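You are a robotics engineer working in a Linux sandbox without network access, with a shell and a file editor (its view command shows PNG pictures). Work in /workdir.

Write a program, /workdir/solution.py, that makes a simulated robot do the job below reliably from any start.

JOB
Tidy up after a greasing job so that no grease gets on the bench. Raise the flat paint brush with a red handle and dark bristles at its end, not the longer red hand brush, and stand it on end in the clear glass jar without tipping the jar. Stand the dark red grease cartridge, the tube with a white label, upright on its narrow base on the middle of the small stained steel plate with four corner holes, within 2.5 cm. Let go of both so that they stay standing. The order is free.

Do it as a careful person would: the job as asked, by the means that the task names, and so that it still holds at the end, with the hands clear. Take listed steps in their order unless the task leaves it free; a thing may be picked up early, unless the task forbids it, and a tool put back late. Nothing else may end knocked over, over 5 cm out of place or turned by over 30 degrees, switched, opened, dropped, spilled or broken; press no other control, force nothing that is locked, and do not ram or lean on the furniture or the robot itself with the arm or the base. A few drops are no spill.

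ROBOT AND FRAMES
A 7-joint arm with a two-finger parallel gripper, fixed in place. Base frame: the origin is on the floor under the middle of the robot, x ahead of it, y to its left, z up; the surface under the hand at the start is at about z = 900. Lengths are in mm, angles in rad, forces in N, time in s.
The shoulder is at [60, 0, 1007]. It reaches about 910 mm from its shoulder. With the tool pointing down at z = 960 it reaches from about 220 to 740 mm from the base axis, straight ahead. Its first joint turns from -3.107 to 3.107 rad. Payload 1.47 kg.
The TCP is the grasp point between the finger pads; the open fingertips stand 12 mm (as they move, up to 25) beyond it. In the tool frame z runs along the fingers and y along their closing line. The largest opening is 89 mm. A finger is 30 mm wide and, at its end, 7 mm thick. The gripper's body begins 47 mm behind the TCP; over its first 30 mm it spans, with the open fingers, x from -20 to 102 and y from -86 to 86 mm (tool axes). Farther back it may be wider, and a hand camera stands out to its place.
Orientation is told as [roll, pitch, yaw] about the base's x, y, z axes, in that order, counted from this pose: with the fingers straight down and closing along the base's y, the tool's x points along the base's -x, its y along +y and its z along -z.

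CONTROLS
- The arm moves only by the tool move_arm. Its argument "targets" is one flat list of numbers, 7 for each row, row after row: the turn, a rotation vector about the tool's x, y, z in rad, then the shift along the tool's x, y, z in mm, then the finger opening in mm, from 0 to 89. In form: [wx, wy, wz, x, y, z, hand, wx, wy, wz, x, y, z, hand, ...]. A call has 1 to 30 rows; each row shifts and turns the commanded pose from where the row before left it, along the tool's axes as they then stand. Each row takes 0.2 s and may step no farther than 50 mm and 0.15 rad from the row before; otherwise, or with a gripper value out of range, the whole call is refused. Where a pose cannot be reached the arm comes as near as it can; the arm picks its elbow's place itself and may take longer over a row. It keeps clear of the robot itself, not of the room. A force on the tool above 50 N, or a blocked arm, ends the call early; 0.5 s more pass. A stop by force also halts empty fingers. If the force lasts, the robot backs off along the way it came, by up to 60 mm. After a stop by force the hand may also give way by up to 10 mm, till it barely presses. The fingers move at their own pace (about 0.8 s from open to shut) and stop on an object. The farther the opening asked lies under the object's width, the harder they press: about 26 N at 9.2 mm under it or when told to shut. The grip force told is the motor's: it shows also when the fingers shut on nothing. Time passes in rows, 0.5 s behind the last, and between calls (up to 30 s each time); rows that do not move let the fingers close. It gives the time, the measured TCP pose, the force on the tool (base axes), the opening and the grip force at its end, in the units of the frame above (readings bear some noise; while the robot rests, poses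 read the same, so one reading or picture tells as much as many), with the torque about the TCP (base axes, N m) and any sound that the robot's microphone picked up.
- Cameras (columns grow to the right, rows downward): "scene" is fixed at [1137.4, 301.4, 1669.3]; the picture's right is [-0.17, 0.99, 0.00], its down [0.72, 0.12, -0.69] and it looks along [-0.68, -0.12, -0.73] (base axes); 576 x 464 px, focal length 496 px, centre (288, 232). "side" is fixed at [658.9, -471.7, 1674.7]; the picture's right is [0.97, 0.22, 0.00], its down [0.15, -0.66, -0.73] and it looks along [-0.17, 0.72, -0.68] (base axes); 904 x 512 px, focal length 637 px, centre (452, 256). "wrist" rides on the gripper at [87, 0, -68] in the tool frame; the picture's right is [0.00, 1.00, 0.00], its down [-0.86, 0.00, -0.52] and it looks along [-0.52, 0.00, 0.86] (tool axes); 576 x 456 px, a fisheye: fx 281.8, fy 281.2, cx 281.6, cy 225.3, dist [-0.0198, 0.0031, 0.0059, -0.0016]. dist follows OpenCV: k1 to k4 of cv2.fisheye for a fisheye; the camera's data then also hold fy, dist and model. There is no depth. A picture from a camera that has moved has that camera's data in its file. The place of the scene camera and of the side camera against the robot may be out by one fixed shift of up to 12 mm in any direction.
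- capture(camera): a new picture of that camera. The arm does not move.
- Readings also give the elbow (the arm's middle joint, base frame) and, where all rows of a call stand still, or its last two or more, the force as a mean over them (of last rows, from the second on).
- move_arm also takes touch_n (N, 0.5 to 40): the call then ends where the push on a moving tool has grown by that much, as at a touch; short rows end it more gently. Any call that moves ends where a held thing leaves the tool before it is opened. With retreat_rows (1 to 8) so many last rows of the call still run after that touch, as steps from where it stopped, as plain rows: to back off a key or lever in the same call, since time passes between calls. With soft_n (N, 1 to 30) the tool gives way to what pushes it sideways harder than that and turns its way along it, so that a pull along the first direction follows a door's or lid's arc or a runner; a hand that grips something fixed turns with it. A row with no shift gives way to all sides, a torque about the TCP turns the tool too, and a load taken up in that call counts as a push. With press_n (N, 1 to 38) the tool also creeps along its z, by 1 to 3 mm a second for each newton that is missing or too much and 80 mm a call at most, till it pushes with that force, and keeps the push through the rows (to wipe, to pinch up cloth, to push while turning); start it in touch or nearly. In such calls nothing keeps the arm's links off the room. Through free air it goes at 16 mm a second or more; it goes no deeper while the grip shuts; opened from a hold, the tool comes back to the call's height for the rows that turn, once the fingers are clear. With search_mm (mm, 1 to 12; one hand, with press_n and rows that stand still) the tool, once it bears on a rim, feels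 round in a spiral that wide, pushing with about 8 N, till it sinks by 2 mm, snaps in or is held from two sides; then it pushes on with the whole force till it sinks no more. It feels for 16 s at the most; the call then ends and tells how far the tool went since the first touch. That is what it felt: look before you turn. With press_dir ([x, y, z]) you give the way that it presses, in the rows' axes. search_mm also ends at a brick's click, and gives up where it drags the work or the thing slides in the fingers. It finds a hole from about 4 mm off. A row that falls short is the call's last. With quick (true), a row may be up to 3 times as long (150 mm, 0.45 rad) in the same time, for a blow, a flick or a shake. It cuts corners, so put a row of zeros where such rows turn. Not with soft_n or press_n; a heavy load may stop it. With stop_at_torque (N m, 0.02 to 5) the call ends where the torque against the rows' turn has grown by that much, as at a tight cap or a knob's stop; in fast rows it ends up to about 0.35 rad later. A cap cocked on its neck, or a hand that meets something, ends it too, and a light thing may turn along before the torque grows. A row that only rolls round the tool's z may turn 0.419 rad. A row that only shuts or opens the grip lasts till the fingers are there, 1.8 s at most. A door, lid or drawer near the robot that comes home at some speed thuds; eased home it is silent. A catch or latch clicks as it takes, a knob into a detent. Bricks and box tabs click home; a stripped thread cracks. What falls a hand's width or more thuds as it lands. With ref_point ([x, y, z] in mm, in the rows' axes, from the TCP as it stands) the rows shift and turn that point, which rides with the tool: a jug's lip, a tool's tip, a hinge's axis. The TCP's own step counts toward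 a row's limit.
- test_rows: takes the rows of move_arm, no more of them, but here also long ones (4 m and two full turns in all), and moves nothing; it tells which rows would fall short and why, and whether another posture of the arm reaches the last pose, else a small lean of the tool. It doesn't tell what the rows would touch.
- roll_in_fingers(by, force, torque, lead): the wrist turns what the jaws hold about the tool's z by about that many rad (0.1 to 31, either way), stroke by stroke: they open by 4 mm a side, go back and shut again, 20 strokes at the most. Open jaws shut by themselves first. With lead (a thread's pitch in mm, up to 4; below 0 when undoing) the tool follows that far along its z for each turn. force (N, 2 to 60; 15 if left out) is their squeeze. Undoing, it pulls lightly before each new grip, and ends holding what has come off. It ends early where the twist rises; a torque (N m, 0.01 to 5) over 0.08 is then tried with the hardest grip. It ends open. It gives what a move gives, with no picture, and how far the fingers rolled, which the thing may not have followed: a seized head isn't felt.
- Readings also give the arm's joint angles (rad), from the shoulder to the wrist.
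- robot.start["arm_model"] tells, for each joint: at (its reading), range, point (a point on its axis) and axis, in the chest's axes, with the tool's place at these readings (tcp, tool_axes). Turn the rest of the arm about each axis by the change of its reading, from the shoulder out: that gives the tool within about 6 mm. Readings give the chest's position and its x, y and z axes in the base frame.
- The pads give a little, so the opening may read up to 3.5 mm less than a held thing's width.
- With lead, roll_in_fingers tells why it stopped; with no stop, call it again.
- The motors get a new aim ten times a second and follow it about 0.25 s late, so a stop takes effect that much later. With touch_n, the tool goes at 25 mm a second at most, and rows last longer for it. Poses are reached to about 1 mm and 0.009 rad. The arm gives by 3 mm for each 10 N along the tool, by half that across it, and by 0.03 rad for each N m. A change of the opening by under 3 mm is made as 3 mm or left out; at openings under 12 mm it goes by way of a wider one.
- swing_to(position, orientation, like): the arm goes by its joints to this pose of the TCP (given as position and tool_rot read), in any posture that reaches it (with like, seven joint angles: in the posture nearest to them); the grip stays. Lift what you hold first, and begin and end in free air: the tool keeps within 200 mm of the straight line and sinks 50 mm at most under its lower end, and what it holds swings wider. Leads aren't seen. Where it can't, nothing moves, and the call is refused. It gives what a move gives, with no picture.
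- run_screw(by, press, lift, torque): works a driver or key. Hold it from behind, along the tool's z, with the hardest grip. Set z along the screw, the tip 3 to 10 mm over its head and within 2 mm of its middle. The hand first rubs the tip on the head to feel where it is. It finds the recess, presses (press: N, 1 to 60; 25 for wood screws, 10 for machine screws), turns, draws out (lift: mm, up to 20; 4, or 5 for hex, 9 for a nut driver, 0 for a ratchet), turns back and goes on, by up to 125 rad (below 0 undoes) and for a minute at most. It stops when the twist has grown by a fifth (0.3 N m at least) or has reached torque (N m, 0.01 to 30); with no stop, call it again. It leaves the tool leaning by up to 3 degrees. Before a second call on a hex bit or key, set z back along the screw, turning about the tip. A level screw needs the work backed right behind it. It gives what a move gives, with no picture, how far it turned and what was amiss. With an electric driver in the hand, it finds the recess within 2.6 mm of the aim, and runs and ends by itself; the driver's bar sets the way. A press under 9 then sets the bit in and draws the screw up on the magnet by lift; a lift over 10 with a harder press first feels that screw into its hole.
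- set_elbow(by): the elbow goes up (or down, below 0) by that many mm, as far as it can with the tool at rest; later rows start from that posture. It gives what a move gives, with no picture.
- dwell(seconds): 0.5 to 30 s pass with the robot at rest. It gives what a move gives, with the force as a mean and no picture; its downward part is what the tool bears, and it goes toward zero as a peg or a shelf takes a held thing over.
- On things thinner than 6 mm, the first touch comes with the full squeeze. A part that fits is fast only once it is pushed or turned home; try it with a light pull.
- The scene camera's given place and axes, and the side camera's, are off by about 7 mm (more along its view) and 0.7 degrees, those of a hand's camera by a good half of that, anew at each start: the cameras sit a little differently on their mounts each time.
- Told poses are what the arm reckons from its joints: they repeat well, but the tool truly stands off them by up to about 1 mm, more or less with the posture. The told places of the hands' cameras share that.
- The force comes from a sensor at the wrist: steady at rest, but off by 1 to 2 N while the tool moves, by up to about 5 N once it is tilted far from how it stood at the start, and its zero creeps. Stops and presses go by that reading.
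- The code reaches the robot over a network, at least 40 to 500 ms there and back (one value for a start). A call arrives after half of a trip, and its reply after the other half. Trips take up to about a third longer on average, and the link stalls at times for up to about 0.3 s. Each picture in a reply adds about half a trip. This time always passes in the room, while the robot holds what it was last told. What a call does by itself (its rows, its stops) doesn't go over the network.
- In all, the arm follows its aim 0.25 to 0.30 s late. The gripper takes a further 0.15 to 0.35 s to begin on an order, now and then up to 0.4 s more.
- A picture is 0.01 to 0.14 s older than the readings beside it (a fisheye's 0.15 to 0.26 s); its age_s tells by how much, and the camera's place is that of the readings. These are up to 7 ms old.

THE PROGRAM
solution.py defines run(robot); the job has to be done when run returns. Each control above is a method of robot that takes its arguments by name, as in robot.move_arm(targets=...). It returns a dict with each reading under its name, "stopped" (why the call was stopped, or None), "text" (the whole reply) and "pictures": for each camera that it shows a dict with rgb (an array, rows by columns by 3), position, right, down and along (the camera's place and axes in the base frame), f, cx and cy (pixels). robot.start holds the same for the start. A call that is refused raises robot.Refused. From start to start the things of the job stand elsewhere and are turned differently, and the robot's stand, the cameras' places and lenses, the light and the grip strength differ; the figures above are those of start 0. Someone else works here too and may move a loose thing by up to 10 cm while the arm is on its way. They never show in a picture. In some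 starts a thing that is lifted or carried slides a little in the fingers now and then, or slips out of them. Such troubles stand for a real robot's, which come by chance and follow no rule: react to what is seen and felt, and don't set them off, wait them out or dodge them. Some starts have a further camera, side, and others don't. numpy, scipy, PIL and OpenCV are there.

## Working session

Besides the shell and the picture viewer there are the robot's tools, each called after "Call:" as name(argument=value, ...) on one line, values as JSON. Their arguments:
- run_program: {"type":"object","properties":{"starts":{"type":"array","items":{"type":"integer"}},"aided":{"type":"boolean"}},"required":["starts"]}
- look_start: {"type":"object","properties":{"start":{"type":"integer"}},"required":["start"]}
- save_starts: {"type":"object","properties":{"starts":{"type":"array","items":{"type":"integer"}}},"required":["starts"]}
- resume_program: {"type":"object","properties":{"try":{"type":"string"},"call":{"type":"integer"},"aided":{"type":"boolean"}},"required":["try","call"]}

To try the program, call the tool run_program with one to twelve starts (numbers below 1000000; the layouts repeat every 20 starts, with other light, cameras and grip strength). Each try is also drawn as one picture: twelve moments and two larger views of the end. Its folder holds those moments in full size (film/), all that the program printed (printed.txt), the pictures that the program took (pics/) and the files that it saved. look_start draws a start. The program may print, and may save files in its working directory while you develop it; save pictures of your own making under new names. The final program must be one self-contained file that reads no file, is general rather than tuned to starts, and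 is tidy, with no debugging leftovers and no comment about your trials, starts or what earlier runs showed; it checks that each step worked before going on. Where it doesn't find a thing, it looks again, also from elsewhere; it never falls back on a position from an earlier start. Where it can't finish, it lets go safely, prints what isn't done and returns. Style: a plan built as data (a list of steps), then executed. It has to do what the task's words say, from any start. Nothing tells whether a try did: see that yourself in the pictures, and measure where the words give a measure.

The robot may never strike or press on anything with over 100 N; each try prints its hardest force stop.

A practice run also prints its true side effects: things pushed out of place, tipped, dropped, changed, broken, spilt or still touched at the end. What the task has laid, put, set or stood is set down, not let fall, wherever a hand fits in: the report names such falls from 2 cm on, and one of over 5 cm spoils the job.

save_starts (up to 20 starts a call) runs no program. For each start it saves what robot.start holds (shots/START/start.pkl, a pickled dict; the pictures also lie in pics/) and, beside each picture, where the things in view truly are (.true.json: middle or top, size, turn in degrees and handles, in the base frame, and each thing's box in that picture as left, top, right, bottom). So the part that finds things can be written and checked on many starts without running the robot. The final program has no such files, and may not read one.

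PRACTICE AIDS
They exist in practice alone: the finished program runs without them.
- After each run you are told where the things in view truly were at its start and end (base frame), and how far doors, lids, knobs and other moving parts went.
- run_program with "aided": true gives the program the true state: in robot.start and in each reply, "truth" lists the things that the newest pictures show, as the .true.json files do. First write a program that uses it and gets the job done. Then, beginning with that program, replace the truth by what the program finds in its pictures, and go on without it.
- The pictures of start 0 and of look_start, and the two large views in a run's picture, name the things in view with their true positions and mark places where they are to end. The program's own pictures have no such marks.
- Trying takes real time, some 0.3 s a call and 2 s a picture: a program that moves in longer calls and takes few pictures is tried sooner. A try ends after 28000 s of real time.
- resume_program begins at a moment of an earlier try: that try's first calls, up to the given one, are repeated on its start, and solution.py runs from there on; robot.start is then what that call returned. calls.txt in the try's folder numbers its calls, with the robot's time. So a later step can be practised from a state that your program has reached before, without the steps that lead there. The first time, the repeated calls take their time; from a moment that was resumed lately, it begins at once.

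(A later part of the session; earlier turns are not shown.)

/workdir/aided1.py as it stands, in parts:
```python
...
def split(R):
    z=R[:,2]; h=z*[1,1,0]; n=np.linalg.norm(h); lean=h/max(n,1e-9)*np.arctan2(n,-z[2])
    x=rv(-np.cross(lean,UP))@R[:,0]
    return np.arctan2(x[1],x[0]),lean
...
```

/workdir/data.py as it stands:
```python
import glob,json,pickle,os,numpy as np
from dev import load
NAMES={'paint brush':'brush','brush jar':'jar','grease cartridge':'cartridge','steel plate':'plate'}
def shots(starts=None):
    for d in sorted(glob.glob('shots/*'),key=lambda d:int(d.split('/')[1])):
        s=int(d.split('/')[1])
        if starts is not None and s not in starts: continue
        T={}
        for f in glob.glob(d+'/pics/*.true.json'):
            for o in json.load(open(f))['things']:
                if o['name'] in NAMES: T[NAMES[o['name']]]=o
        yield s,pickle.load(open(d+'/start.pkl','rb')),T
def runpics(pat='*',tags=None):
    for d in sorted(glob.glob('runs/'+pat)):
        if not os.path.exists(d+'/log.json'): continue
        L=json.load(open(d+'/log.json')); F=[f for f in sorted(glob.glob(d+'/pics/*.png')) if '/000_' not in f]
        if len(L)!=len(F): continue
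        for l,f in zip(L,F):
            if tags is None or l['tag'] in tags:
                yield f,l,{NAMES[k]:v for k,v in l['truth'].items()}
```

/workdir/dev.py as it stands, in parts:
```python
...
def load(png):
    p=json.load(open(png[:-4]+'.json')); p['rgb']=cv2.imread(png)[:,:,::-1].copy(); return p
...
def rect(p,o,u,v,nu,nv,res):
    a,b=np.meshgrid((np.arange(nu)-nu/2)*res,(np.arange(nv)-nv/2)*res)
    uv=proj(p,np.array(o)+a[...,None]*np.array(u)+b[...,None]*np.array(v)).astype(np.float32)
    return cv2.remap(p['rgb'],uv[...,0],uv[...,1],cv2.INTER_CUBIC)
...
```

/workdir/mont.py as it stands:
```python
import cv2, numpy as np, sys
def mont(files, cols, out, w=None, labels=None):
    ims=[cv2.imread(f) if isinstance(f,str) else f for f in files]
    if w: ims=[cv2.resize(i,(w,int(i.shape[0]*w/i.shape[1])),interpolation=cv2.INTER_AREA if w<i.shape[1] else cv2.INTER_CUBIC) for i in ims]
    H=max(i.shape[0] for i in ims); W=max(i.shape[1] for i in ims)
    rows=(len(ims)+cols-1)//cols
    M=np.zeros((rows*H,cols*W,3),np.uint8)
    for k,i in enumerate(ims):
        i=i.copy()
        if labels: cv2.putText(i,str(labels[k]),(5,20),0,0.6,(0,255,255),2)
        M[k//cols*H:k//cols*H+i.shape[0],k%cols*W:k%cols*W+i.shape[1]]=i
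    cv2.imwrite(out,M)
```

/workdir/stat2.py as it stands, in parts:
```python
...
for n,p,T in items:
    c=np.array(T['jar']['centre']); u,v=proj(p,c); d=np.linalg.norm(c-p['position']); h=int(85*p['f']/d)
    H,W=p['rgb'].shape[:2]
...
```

View /workdir/view/jar.png

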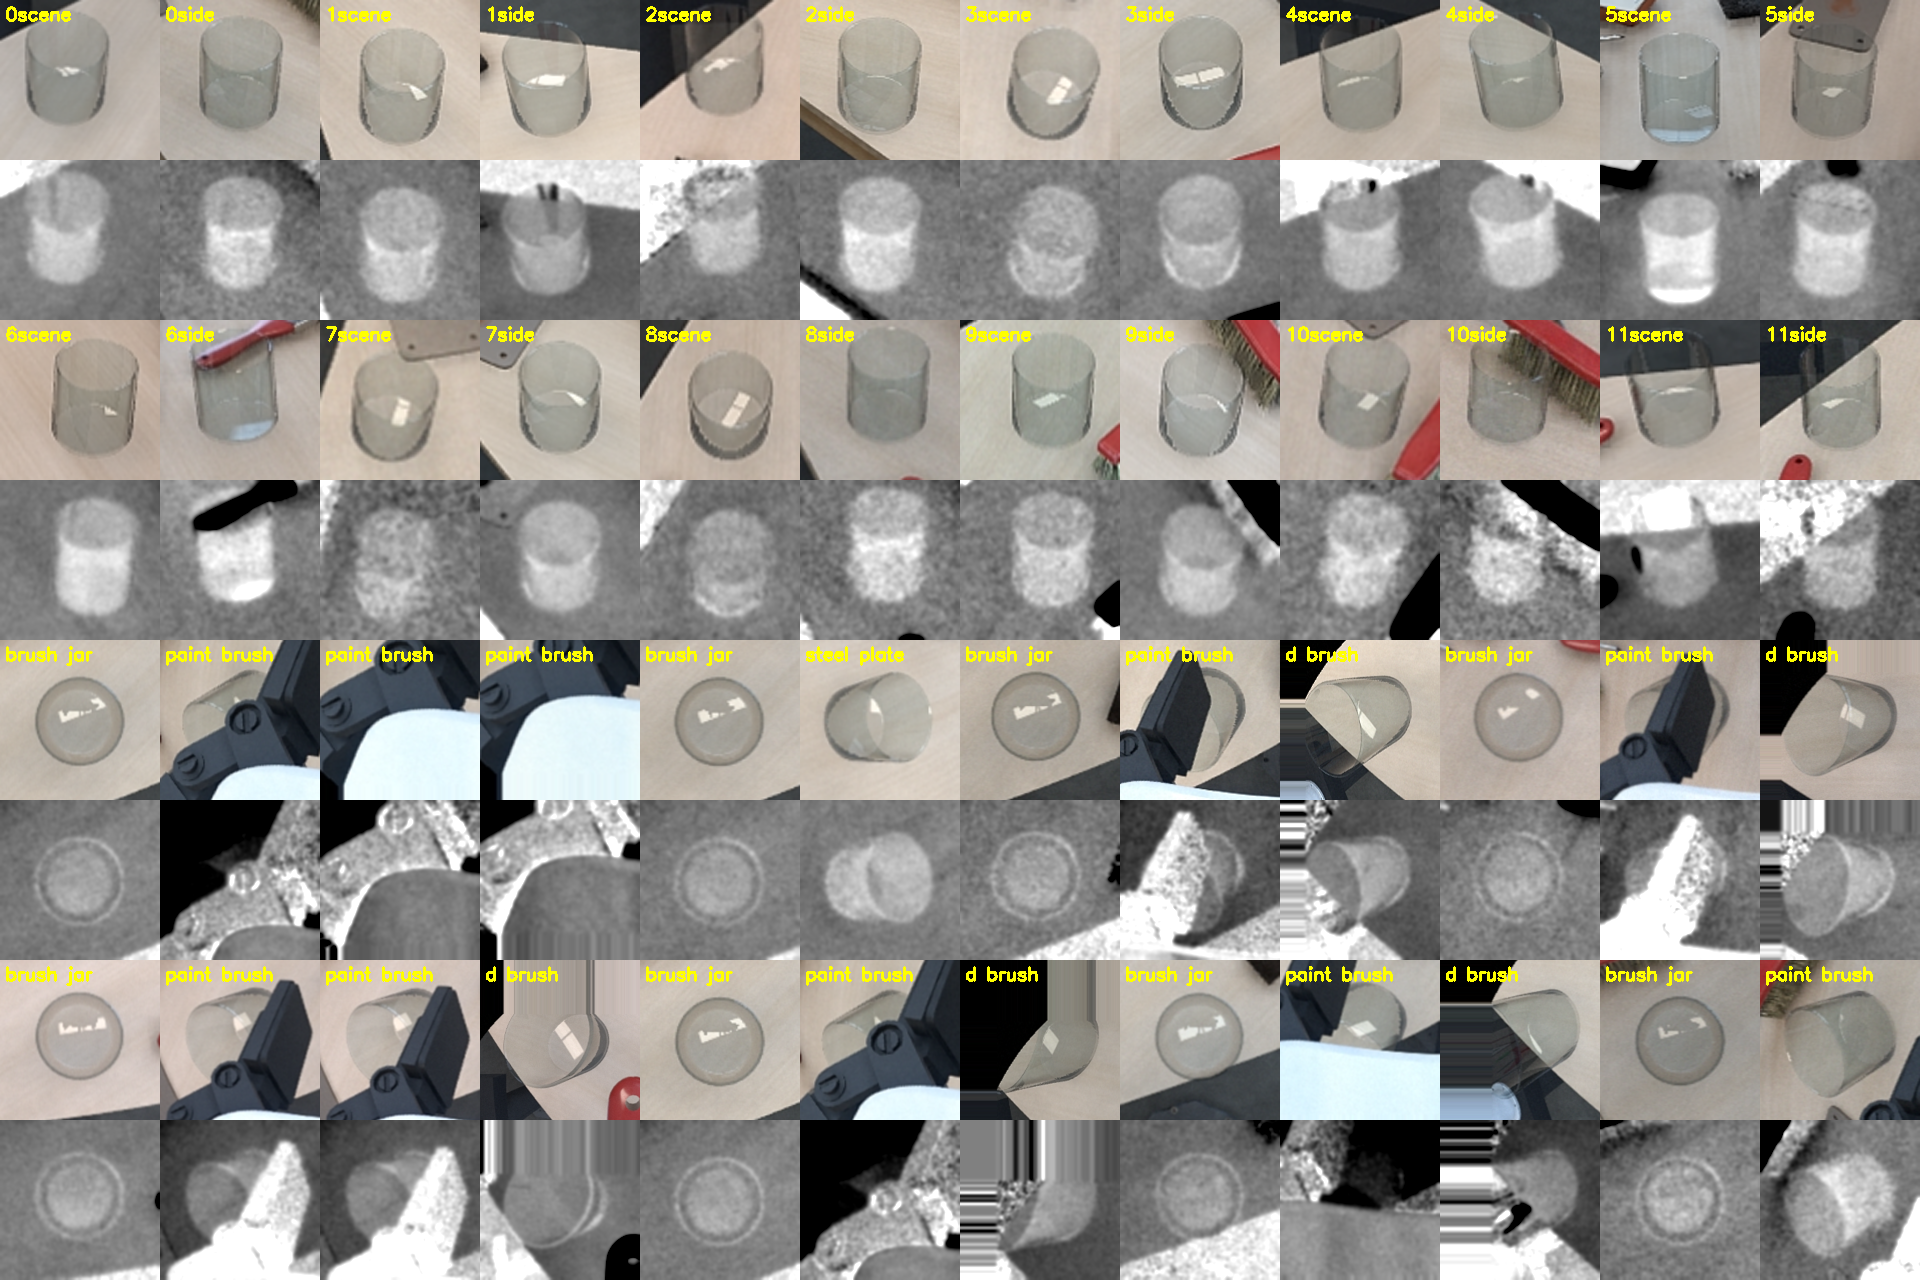

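```bash
cd /workdir && cat > vis.py <<'E'
from collections import namedtuple

import cv2
import numpy as np
from scipy.spatial.transform import Rotation

# ---------------------------------------------------------------- geometry

UP = np.array([0.0, 0.0, 1.0])
SHOULDER = np.array([60.0, 0.0, 1007.0])
BENCH = 900.0


def unit(v):
    return v / np.maximum(np.linalg.norm(v, axis=-1, keepdims=True), 1e-9)


def dot(a, b):
    return np.sum(a * b, axis=-1, keepdims=True)


def ramp(x, low, high):
    return np.clip((x - low) / (high - low), 0, 1)


def turn(vector):
    return Rotation.from_rotvec(vector).as_matrix()


def toward(angle):
    return np.stack([np.cos(angle), np.sin(angle), np.zeros_like(angle)], -1)


# ---------------------------------------------------------------- pictures

LAYERS = RED, DARK, PALE, WOOD, LIGHT, RUST, GREEN = range(7)


class View:
    """A picture as colour layers, measured against the bench, that can be read at points of the room."""

    def __init__(self, picture, shift=0.0, blind=()):
        self.picture = picture
        self.eye = np.array(picture["position"], float) + shift
        self.axes = np.array([picture["right"], picture["down"], picture["along"]], float)
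        rgb = cv2.GaussianBlur(np.asarray(picture["rgb"], np.float32), (0, 0), 0.7)
        hidden = np.zeros(rgb.shape[:2], np.uint8)
        if picture.get("model") == "fisheye":
            hidden = cv2.dilate((rgb.max(2) < 6).astype(np.uint8), np.ones((5, 5)))
        for points in blind:
            cv2.fillConvexPoly(hidden, cv2.convexHull(self.pixels(points).astype(np.int32)), 1)
        rgb[hidden > 0] = np.nan

        wood = self.sample(rgb, work_area(20.0)[:, None])[:, 0]
        wood = wood[(wood.min(1) > 70) & (wood[:, 0] > 0.97 * wood[:, 2])]
        wood = np.median(wood, 0) if len(wood) > 30 else np.array([185, 175, 165], np.float32)
        r, g, b = np.moveaxis(np.log((rgb + 10) / (wood + 10)), 2, 0)
        light, rust, warm = (r + g + b) / 3, r - (g + b) / 2, r - b
        red = ramp(rust, 0.08, 0.38) * ramp(g - b, 0.35, 0.2)
        self.layers = [
            red,
            ramp(light, -0.5, -1.1) * (1 - red),
            ramp(warm, -0.01, -0.08) * ramp(light, -1.0, -0.6),
            ramp(abs(light), 0.55, 0.35) * ramp(abs(warm), 0.16, 0.08),
            light,
            rust,
            cv2.blur(g - 0.75 * r - 0.25 * b, (5, 5)),
        ]

    def pixels(self, points):
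        pic = self.picture
        x, y, z = np.moveaxis((points - self.eye) @ self.axes.T, -1, 0)
        if pic.get("model") == "fisheye":
            off = np.hypot(x, y) + 1e-9
            angle = np.arctan2(off, z)
            scale = angle * np.polyval([*pic["dist"][::-1], 1], np.minimum(angle, 1.4) ** 2) / off
        else:
            scale = 1 / np.maximum(z, 1)
        return np.stack([pic["cx"] + pic["f"] * scale * x, pic["cy"] + pic.get("fy", pic["f"]) * scale * y], -1)

    def sample(self, image, points):
        where = self.pixels(points).astype(np.float32)
        return cv2.remap(np.asarray(image, np.float32), where, None, cv2.INTER_LINEAR, borderValue=(np.nan,) * 3)

    def read(self, layer, points):
        """The layer's values at an (n, k, 3) array of points; nan where they are out of sight."""
        return self.sample(self.layers[layer], points)

    def across(self, layer, points, normals, slack):
        """The layer's values just inside and just outside an outline."""
        step = np.maximum(slack, 1.4 * np.linalg.norm(points - self.eye, axis=-1, keepdims=True) / self.picture["f"])
        return self.read(layer, points - step * normals), self.read(layer, points + step * normals)


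def work_area(pitch, near=None, radius=0.0):
    """A grid at bench height: all round the arm's front, or round one place."""
    centre, span = (SHOULDER, 900.0) if near is None else (near, radius)
    line = np.arange(-span, span + 1, pitch)
    x, y = (a.ravel() for a in np.meshgrid(line, line))
    keep = np.hypot(x, y) <= span
    if near is None:
        keep &= (np.hypot(x, y) > 280) & (x > -200)
    return np.column_stack([centre[0] + x, centre[1] + y, np.full_like(x, BENCH)])[keep]


def average(cues, unseen=0.25):
    return np.where(np.isnan(cues), unseen, cues).mean(1)


# ---------------------------------------------------------------- what the things look like
# A likeness function rates n poses at once, from 0 to 1. A pose is a centre and a frame whose columns are the
# thing's length, width and thickness.


def rod_likeness(outline):
    """For a rod with oval sections. Outline rows: place along it, half width, half thickness, direction of the
    edge's normal in the picture (0 along the rod), whether the edge is a band on its skin, and the colour inside."""
    place, wide, thick, angle, band, colour = np.array(outline, float).T[:, :, None]
    angle = np.radians(angle)

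    def likeness(view, centre, frame, slack):
        length, width, depth = (frame[:, None, :, i] for i in range(3))
        core = centre[:, None] + place * length
        ray = unit(core - view.eye)
        side = unit(np.cross(length, ray))
        normal = np.cos(angle) * np.cross(ray, side) + np.sin(angle) * side
        a, b = wide * dot(normal, width), thick * dot(normal, depth)
        skin = (wide * a * width + thick * b * depth) / (np.hypot(a, b) + 1e-9)
        skin = np.where((band > 0) & (dot(skin, ray) > 0), -skin, skin)
        total = 1.0
        for layer, share in ((RED, 0.5), (DARK, 0.25), (PALE, 0.25)):
            rows = colour[:, 0] == layer
            if rows.any():
                inner, outer = view.across(layer, (core + skin)[:, rows], normal[:, rows], slack)
                total = total * (0.05 + 0.95 * average(inner * (1 - 0.8 * outer))) ** share
        return total

    return likeness


def flanks(colour, *sections):
    return [(*section, angle, 0, colour) for section in sections for angle in (-90, 90)]


def edge(colour, section, facing, band=0):
    return [(*section, facing + angle, band, colour) for angle in (-25, -8, 8, 25)]


brush_likeness = rod_likeness(
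    flanks(RED, (-100, 12, 6), (-90, 14, 7), (-78, 14.7, 7), (-60, 13, 7), (-45, 10.5, 7), (-33, 9.5, 7),
           (-20, 11, 7), (-10, 16, 7), (0, 20, 7), (11, 23, 7))
    + [(-110 + 13 * (1 - np.cos(a)), 13, 6 * abs(np.sin(a)), 180 + np.degrees(a), 0, RED) for a in (-.7, -.2, .2, .7)]
    + [(17, 12, 8, 0, 1, RED)] * 2
    + flanks(PALE, (25, 25.5, 8), (35, 25.5, 8), (46, 25.5, 8))
    + [(17, 12, 8, 180, 1, PALE), (54, 12, 8, 0, 1, PALE)] * 2
    + flanks(DARK, (64, 25, 7), (80, 25, 6), (96, 25, 5))
    + [(54, 12, 8, 180, 1, DARK), (108, 12, 3, 0, 0, DARK)] * 2
)

TUBE = 18.3, 18.3
cartridge_likeness = rod_likeness(
    flanks(RED, *[(place, *TUBE) for place in (-88, -70, -50, -30, -16, 66, 78, 89)])
    + edge(RED, (-95, *TUBE), 180) + edge(RED, (95, *TUBE), 0)
    + edge(RED, (-9, *TUBE), 0, band=1) + edge(RED, (58, *TUBE), 180, band=1)
    + flanks(PALE, *[(place, *TUBE) for place in (10, 25, 40)])
)

JAR_RADIUS, JAR_HEIGHT, JAR_FLOOR = 42.0, 90.0, 7.0


def jar_likeness(view, centre, frame, slack):
    """Glass dims the wood a little all along its outline and tints it green."""
    foot = (centre * [1, 1, 0] + BENCH * UP)[:, None]
    sight = (view.eye - foot) * [1, 1, 0]
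    round_about = np.broadcast_to(toward(np.arange(32) * np.pi / 16), (len(centre), 32, 3))
    height = np.where(dot(round_about, sight) > JAR_RADIUS, 0.0, JAR_HEIGHT)
    graze = np.arccos(np.minimum(JAR_RADIUS / (np.linalg.norm(sight, axis=-1) + 1e-9), 1)) * np.repeat([-1, 1], 4)
    walls = toward(np.arctan2(sight[..., 1], sight[..., 0]) + graze)
    wall_height = np.where(graze[..., None] != 0, np.tile([15.0, 35, 55, 75], 2)[:, None], JAR_HEIGHT)
    normal = np.concatenate([round_about, walls], 1)
    points = foot + JAR_RADIUS * normal + np.concatenate([height, wall_height], 1) * UP
    inner, outer = view.across(LIGHT, points, normal, slack)
    on_wood = view.read(WOOD, points + (slack + 4) * normal)
    step = ramp(outer - inner, 0.015, 0.08) * ramp(outer - inner, 0.9, 0.6)
    outline = average(on_wood * step + (1 - on_wood) * 0.3)
    middle = points - 14 * normal
    clear = average(ramp(view.read(LIGHT, middle), -0.75, -0.55) * ramp(abs(view.read(RUST, middle) + 0.04), 0.14, 0.09))
    tint = view.read(GREEN, middle) - view.read(GREEN, points + 10 * normal)
    tinted = average(on_wood * ramp(tint, 0.0, 0.012) + (1 - on_wood) * 0.4)
    return outline * np.sqrt(clear * tinted)


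PLATE_TOP = 5.0
PLATE_RIM = np.array([(x, side * 48.5, 0, side) for side in (-1, 1) for x in (-55, -33, -11, 11, 33, 55)]
                     + [(side * 73.5, y, side, 0) for side in (-1, 1) for y in (-33, -11, 11, 33)], float)
PLATE_HOLES = np.array([(x, y) for x in (-59.5, 59.5) for y in (-35.5, 35.5)])
PLATE_FACE = np.array([(x, y) for x in (-48, 48) for y in (-20, 0, 20)] + [(0, -38), (0, 38)], float)


def plate_likeness(view, centre, frame, slack):
    """A grey oblong with a hole in each corner and a brown stain in the middle."""
    def lay(flat):
        return np.einsum("nij,kj->nki", frame[:, :, :2], flat)

    top = (centre * [1, 1, 0] + (BENCH + PLATE_TOP) * UP)[:, None]
    inner, outer = view.across(LIGHT, top + lay(PLATE_RIM[:, :2]), lay(PLATE_RIM[:, 2:]), max(slack, 2.5))
    rim = average(np.maximum(ramp(outer - inner, 0.01, 0.08), 0.7 * ramp(inner - outer, 0.2, 0.5)))
    ring = np.min([view.read(LIGHT, top + lay(PLATE_HOLES + off)) for off in ((9, 0), (-9, 0), (0, 9), (0, -9))], 0)
    holes = average(ramp(ring - view.read(LIGHT, top + lay(PLATE_HOLES)), 0.0, 0.2))
    face = view.read(RUST, top + lay(PLATE_FACE))
    grey = average(ramp(abs(face + 0.02), 0.16, 0.09) * ramp(view.read(LIGHT, top + lay(PLATE_FACE)), -1.1, -0.8))
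    stain = average(ramp(view.read(RUST, top + lay(PLATE_FACE / 6)) - face, 0.02, 0.1))
    return grey * (rim + stain + (holes if slack < 4 else rim)) / 3


# ---------------------------------------------------------------- finding things

Fix = namedtuple("Fix", "score centre frame")
# How a thing rests on the bench: its likeness, its centre's height, whether its length is upright, the turns to try,
# and a telltale spot (place along it, layer, least value) that narrows the search.
Shape = namedtuple("Shape", "likeness height upright turns telltale")

ALL_ROUND = np.arange(40) * np.pi / 20
LYING_BRUSH = Shape(brush_likeness, 8.5, False, ALL_ROUND, (0, RED, 0.5))
LYING_CARTRIDGE = Shape(cartridge_likeness, 20.0, False, ALL_ROUND, (-40, RED, 0.5))
STANDING_CARTRIDGE = Shape(cartridge_likeness, 95.0, True, [0.0], (90, RED, 0.5))
PLATE = Shape(plate_likeness, PLATE_TOP, False, ALL_ROUND[:20], (0, RUST, 0.04))
JAR = Shape(jar_likeness, 45.0, True, [0.0], (0, LIGHT, -1.0))


def refine(view, likeness, pose_of, guess, spread, slack=4.0):
    """Cross-entropy search for the parameters whose pose fits the picture best."""
    chance = np.random.default_rng(0)
    guess, spread = np.array(guess, float), np.array(spread, float)
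    for narrowing in (1, 1, 0.7, 0.7, 0.5, 0.5, 0.3, 0.3, 0.2, 0.2, 0.2):
        tries = guess + spread * chance.standard_normal((40 * len(guess), len(guess)))
        best = tries[np.argsort(-likeness(view, *pose_of(tries), slack * narrowing))[:5 * len(guess)]]
        guess, spread = best.mean(0), 0.8 * best.std(0) + 0.3 * spread
    centre, frame = pose_of(guess[None])
    return Fix(float(likeness(view, centre, frame, 2.0)[0]), centre[0], frame[0])


def search(view, shape, near=None, radius=0.0, count=4):
    """The best fits of a shape on the bench, best first."""
    def pose_of(p):
        along = toward(p[:, 2])
        columns = [along, np.cross(UP, along), np.broadcast_to(UP, along.shape)]
        frame = np.stack(columns[2:] + columns[:2] if shape.upright else columns, -1)
        return p * [1, 1, 0] + (BENCH + shape.height) * UP, frame

    grid = work_area(7.0, near, radius)
    place, layer, least = shape.telltale
    seeds = []
    for angle in shape.turns:
        some = grid * [1, 1, 0] + angle * UP
        centre, frame = pose_of(some)
        spots = np.array_split(centre + place * frame[:, :, 0], 4)
        seeds.append(some[np.concatenate([view.read(layer, part[:, None])[:, 0] for part in spots]) > least])
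    seeds = np.concatenate(seeds)
    if not len(seeds):
        return []
    parts = np.array_split(seeds, len(seeds) // 3000 + 1)
    rating = np.concatenate([shape.likeness(view, *pose_of(part), 6.0) for part in parts])
    fixes = []
    while len(fixes) < count and rating.max() > 0.15:
        seed = seeds[rating.argmax()]
        rating[np.linalg.norm((seeds - seed)[:, :2], axis=1) < 30] = 0
        fixes.append(refine(view, shape.likeness, pose_of, seed, (4, 4, 0.06)))
    return sorted(fixes, key=lambda fix: -fix.score)


def hand_outline(position, frame, gap):
    """Convex clouds of points that cover the fingers, their links and the gripper's body."""
    boxes = [((-20, 40), (-60, 60), (-75, -50))]
    for side in (-1, 1):
        boxes.append(((-17, 17), (side * (gap / 2 - 2), side * (gap / 2 + 12)), (-30, finger_reach(gap) + 2)))
        boxes.append(((-20, 20), (side * (gap / 2 - 2), side * (gap / 2 + 40)), (-60, -22)))
    return [position + np.stack(np.meshgrid(*[np.linspace(*span, 5) for span in box]), -1).reshape(-1, 3) @ frame.T
            for box in boxes]


def finger_reach(gap):
    return np.interp(gap, (25, 44, 60, 89), (24, 23.3, 21.3, 12))
E
cat > ev1.py <<'E'
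import sys,time
from vis import *
from data import *
from multiprocessing import Pool
cv2.setNumThreads(1)
SH={'brush':LYING_BRUSH,'cartridge':STANDING_CARTRIDGE,'plate':PLATE,'jar':JAR}
names=sys.argv[1].split(',')
def one(a):
    s,st,T=a; out=[]
    for c in ('scene','side'):
        v=View(st['pictures'][c])
        for n in names:
            t=time.time(); F=search(v,SH[n]); t=time.time()-t
            d=[np.linalg.norm((f.centre-T[n]['centre'])[:2]) for f in F]
            good=[(f.score,x) for f,x in zip(F,d) if x<40]; bad=[f for f,x in zip(F,d) if x>=60]
            u=v.pixels(np.array(T[n]['centre'])); H,W=v.layers[0].shape
            out.append((n,s,c,good[0] if good else (0,0),(bad[0].score,bad[0].centre[:2].round()) if bad else (0,None),t,0<u[0]<W and 0<u[1]<H))
    return out
if __name__=='__main__':
    R=sum(Pool(2).map(one,list(shots(range(int(sys.argv[2]))))),[])
    for n in names:
        r=[x for x in R if x[0]==n and x[6]]
        g=np.array([x[3][0] for x in r]); b=np.array([x[4][0] for x in r]); e=np.array([x[3][1] for x in r])
        print(n,len(r),'good',np.percentile(g,[0,5,25,50,100]).round(2),'bad',np.percentile(b,[50,90,100]).round(2),'err',np.percentile(e,[50,90,100]).round(1),'t',np.round(max(x[5] for x in r),1))
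        for x in r:
            if x[3][0]<x[4][0]+.12: print('   ',x[1],x[2],np.round(x[3],2),round(x[4][0],2),x[4][1])
E
time OMP_NUM_THREADS=1 python3 ev1.py brush,cartridge,plate,jar 20
```

```text
brush 40 good [0.64 0.67 0.73 0.77 0.88] bad [0.38 0.43 0.46] err [ 9.8 28.7 37.5] t 2.3
cartridge 40 good [0.48 0.51 0.74 0.83 0.93] bad [0.41 0.47 0.51] err [11.1 28.9 37.4] t 0.3
    5 scene [0.53 9.43] 0.46 [160. 610.]
    14 scene [0.5  9.88] 0.45 [-32. 601.]
plate 40 good [0.   0.48 0.73 0.85 0.93] bad [0.55 0.58 0.69] err [10.1 24.4 26.4] t 2.2
    2 scene [ 0.68 26.4 ] 0.56 [521. 400.]
    2 side [0.51 3.72] 0.57 [240. 846.]
    3 scene [0.67 9.74] 0.55 [704.  58.]
    8 scene [ 0.67 14.06] 0.56 [632. 164.]
    12 side [0.65 8.25] 0.55 [804. 263.]
    13 side [0.73 3.27] 0.61 [ 910. -258.]
    14 scene [0 0] 0.69 [ 883. -238.]
    16 side [0 0] 0.45 [ 918. -296.]
    18 side [0.52 1.61] 0.61 [704.  99.]
    19 scene [ 0.65 25.74] 0.54 [707. 255.]
jar 40 good [0.46 0.5  0.64 0.86 1.  ] bad [0.36 0.41 0.5 ] err [11.8 24.2 32. ] t 0.8
    19 scene [ 0.5  32.05] 0.4 [903. 304.]
real	1m13.118s
user	2m6.883s
sys	0m6.225s
```

```bash
cd /workdir && cat > stat3.py <<'E'
from vis import *
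from data import *
from dev import *
from mont import mont
items=[]
for s,st,T in shots([2,3,8,12,13,14,16,18,19,22,34,36]):
    for c,p in st['pictures'].items():
        if c!='wrist': items.append((f'{s}{c}',p,T))
for f,l,T in runpics('00[56]*',['look steel plate','over plate','end']):
    items.append((l['tag'][5:],load(f),T))
A=[];Lb=[]
for n,p,T in items:
    o=T['plate']; e=toward(np.radians(o['yaw']))
    im=rect(p,np.array(o['centre'])+[0,0,3],e,np.cross(e,UP),220,160,1.0)
    A.append(im[:,:,::-1].copy()); Lb.append(n)
mont(A[:54],9,'view/plate.png',labels=Lb)
E
python3 stat3.py
```

```text
(no output)
```

View /workdir/view/plate.png

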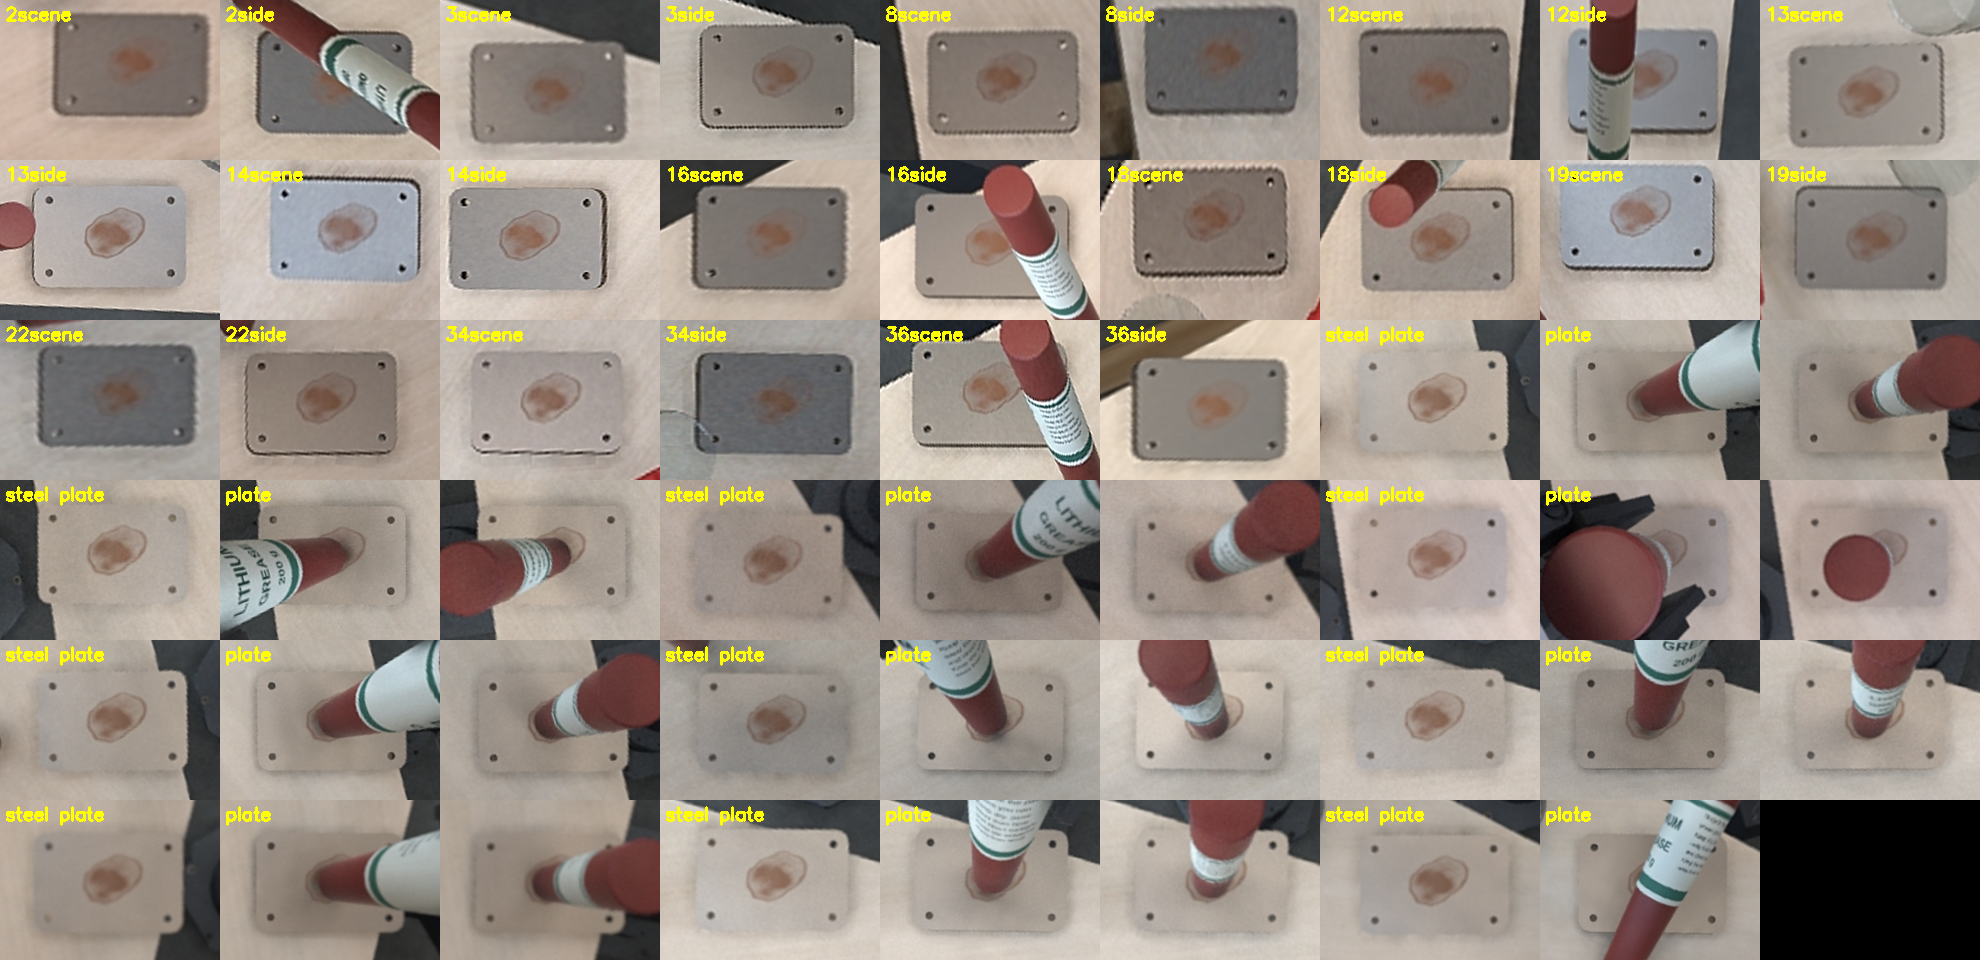

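```bash
cd /workdir && python3 - <<'E'
s=open('vis.py').read()
a=s.index('def plate_likeness'); b=s.index('# ---------------------------------------------------------------- finding things')
s=s[:a]+'''def plate_likeness(view, centre, frame, slack):
    """An evenly grey oblong with a hole in each corner and a brown stain in the middle."""
    def lay(flat):
        return np.einsum("nij,kj->nki", frame[:, :, :2], flat)

    def darkest_round_holes(radius):
        return np.min([view.read(LIGHT, top + lay(PLATE_HOLES + radius * way)) for way in CROSS], 0)

    top = (centre * [1, 1, 0] + (BENCH + PLATE_TOP) * UP)[:, None]
    inner, outer = view.across(LIGHT, top + lay(PLATE_RIM[:, :2]), lay(PLATE_RIM[:, 2:]), max(slack, 2.5))
    rim = average(ramp(abs(outer - inner), 0.01, 0.08))
    holes = average(ramp(darkest_round_holes(9.0) - darkest_round_holes(0.7 * slack), 0.02, 0.2))
    light, rust = (view.read(layer, top + lay(PLATE_FACE)) for layer in (LIGHT, RUST))
    usual_light, usual_rust = (np.median(np.nan_to_num(a), 1)[:, None] for a in (light, rust))
    even = average(ramp(abs(light - usual_light), 0.25, 0.1) * ramp(abs(rust - usual_rust), 0.08, 0.04)
                   * ramp(light, -1.3, -1.0) * ramp(rust, 0.15, 0.08))
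    stain = average(ramp(view.read(RUST, top + lay(PLATE_FACE / 6)) - usual_rust, 0.02, 0.1))
    return even * np.sqrt((0.1 + 0.9 * holes) * (0.1 + 0.9 * stain)) * (0.6 + 0.4 * rim)


'''+s[b:]
s=s.replace('''PLATE_FACE = np.array([(x, y) for x in (-48, 48) for y in (-20, 0, 20)] + [(0, -38), (0, 38)], float)
''','''PLATE_FACE = np.array([(x, y) for x in (-60, -42, 42, 60) for y in (-18, 18)]
                      + [(x, y) for x in (-38, 0, 38) for y in (-38, 38)], float)
CROSS = np.array([(1, 0), (-1, 0), (0, 1), (0, -1)])
''')
a=s.index('# How a thing rests'); b=s.index('def refine')
s=s[:a]+'''# How a thing rests on the bench: its likeness, its centre's height, whether its length is upright, the turns to try,
# and a telltale that narrows the search: a layer that is higher, by so much, at one spot than at another.
Shape = namedtuple("Shape", "likeness height upright turns telltale")

ALL_ROUND = np.arange(40) * np.pi / 20
LYING_BRUSH = Shape(brush_likeness, 8.5, False, ALL_ROUND, (RED, 0.4, (0, 0, 0), (35, 0, 0)))
LYING_CARTRIDGE = Shape(cartridge_likeness, 20.0, False, ALL_ROUND, (RED, 0.4, (-40, 0, 0), (25, 0, 0)))
STANDING_CARTRIDGE = Shape(cartridge_likeness, 95.0, True, [0.0], (RED, 0.4, (90, 0, 0), (-30, 150, 0)))
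PLATE = Shape(plate_likeness, PLATE_TOP, False, ALL_ROUND[:20], (RUST, 0.06, (0, 0, 0), (45, 0, 0)))
JAR = Shape(jar_likeness, 45.0, True, [0.0], None)


'''+s[b:]
s=s.replace("STANDING_CARTRIDGE = Shape(cartridge_likeness, 95.0, True, [0.0], (RED, 0.4, (90, 0, 0), (-30, 150, 0)))","STANDING_CARTRIDGE = Shape(cartridge_likeness, 95.0, True, [0.0], None)")
a=s.index('    grid = work_area(7.0'); b=s.index('    fixes = []')
s=s[:a]+'''    def rate(seeds):
        centre, frame = pose_of(seeds)
        likely = np.ones(len(seeds), bool)
        if shape.telltale:
            layer, least, *spots = shape.telltale
            high, low = view.read(layer, np.stack([centre + frame @ spot for spot in spots], 1)).T
            likely = high - np.nan_to_num(low) > least
        rating = np.zeros(len(seeds))
        if likely.any():
            rating[likely] = shape.likeness(view, centre[likely], frame[likely], 6.0)
        return rating

    grid = work_area(7.0, near, radius) * [1, 1, 0]
    seeds = np.concatenate([grid + angle * UP for angle in shape.turns])
    rating = np.concatenate([rate(part) for part in np.array_split(seeds, len(seeds) // 10000 + 1)])
'''+s[b:]
open('vis.py','w').write(s)
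E
time OMP_NUM_THREADS=1 python3 ev1.py brush,cartridge,plate,jar 40
```

```text
brush 80 good [0.47 0.68 0.73 0.78 0.89] bad [0.38 0.45 0.47] err [10.3 23.8 37.5] t 3.1
    28 scene [ 0.47 18.51] 0.46 [942. 143.]
cartridge 80 good [0.   0.5  0.77 0.83 0.93] bad [0.43 0.47 0.71] err [11.2 28.9 38.5] t 1.5
    5 scene [0.53 9.43] 0.46 [160. 610.]
    13 side [0.48 6.19] 0.4 [640. 625.]
    14 scene [0.5  9.88] 0.45 [-32. 601.]
    20 scene [ 0.48 14.18] 0.41 [951.  87.]
    28 scene [0.5  7.28] 0.4 [-91. 494.]
    29 scene [ 0.63 13.71] 0.71 [ 65. 592.]
    35 scene [0 0] 0.61 [ 48. 443.]
plate 80 good [0.   0.6  0.93 0.99 1.  ] bad [0.42 0.46 0.56] err [11.2 25.3 36.2] t 3.0
    2 side [0 0] 0.53 [236. 852.]
    16 side [0.48 3.89] 0.36 [618. 299.]
    36 scene [0.5  6.75] 0.41 [625. 280.]
jar 80 good [0.42 0.49 0.71 0.86 1.  ] bad [0.36 0.43 0.5 ] err [11.6 22.9 33.4] t 1.3
    19 scene [ 0.5  32.05] 0.4 [903. 304.]
    22 side [0.46 6.33] 0.39 [763. 249.]
    35 scene [ 0.42 33.41] 0.38 [660. 291.]
real	3m55.725s
user	6m50.189s
sys	0m48.711s
```

```bash
cd /workdir && cat > stat4.py <<'E'
from vis import *
from data import *
from mont import mont
A=[];Lb=[]
for s,c,n in [(29,'scene','cartridge'),(35,'scene','cartridge'),(5,'scene','cartridge'),(13,'side','cartridge'),(20,'scene','cartridge'),(28,'scene','cartridge'),(28,'scene','brush'),(35,'scene','jar')]:
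    for _,st,T in shots([s]):
        v=View(st['pictures'][c]); u=v.pixels(np.array(T[n]['centre']))
        L=np.nan_to_num(np.dstack([v.layers[PALE],v.layers[DARK],v.layers[RED]]))
        ims=[cv2.resize(cv2.getRectSubPix(i,(160,160),tuple(map(float,u))),(240,240)) for i in (st['pictures'][c]['rgb'][:,:,::-1].copy(),(L*255).astype(np.uint8))]
        A.append(np.vstack(ims)); Lb.append(f'{s}{c}')
mont(A,8,'view/a.png',labels=Lb)
E
python3 stat4.py
```

```text
(no output)
```

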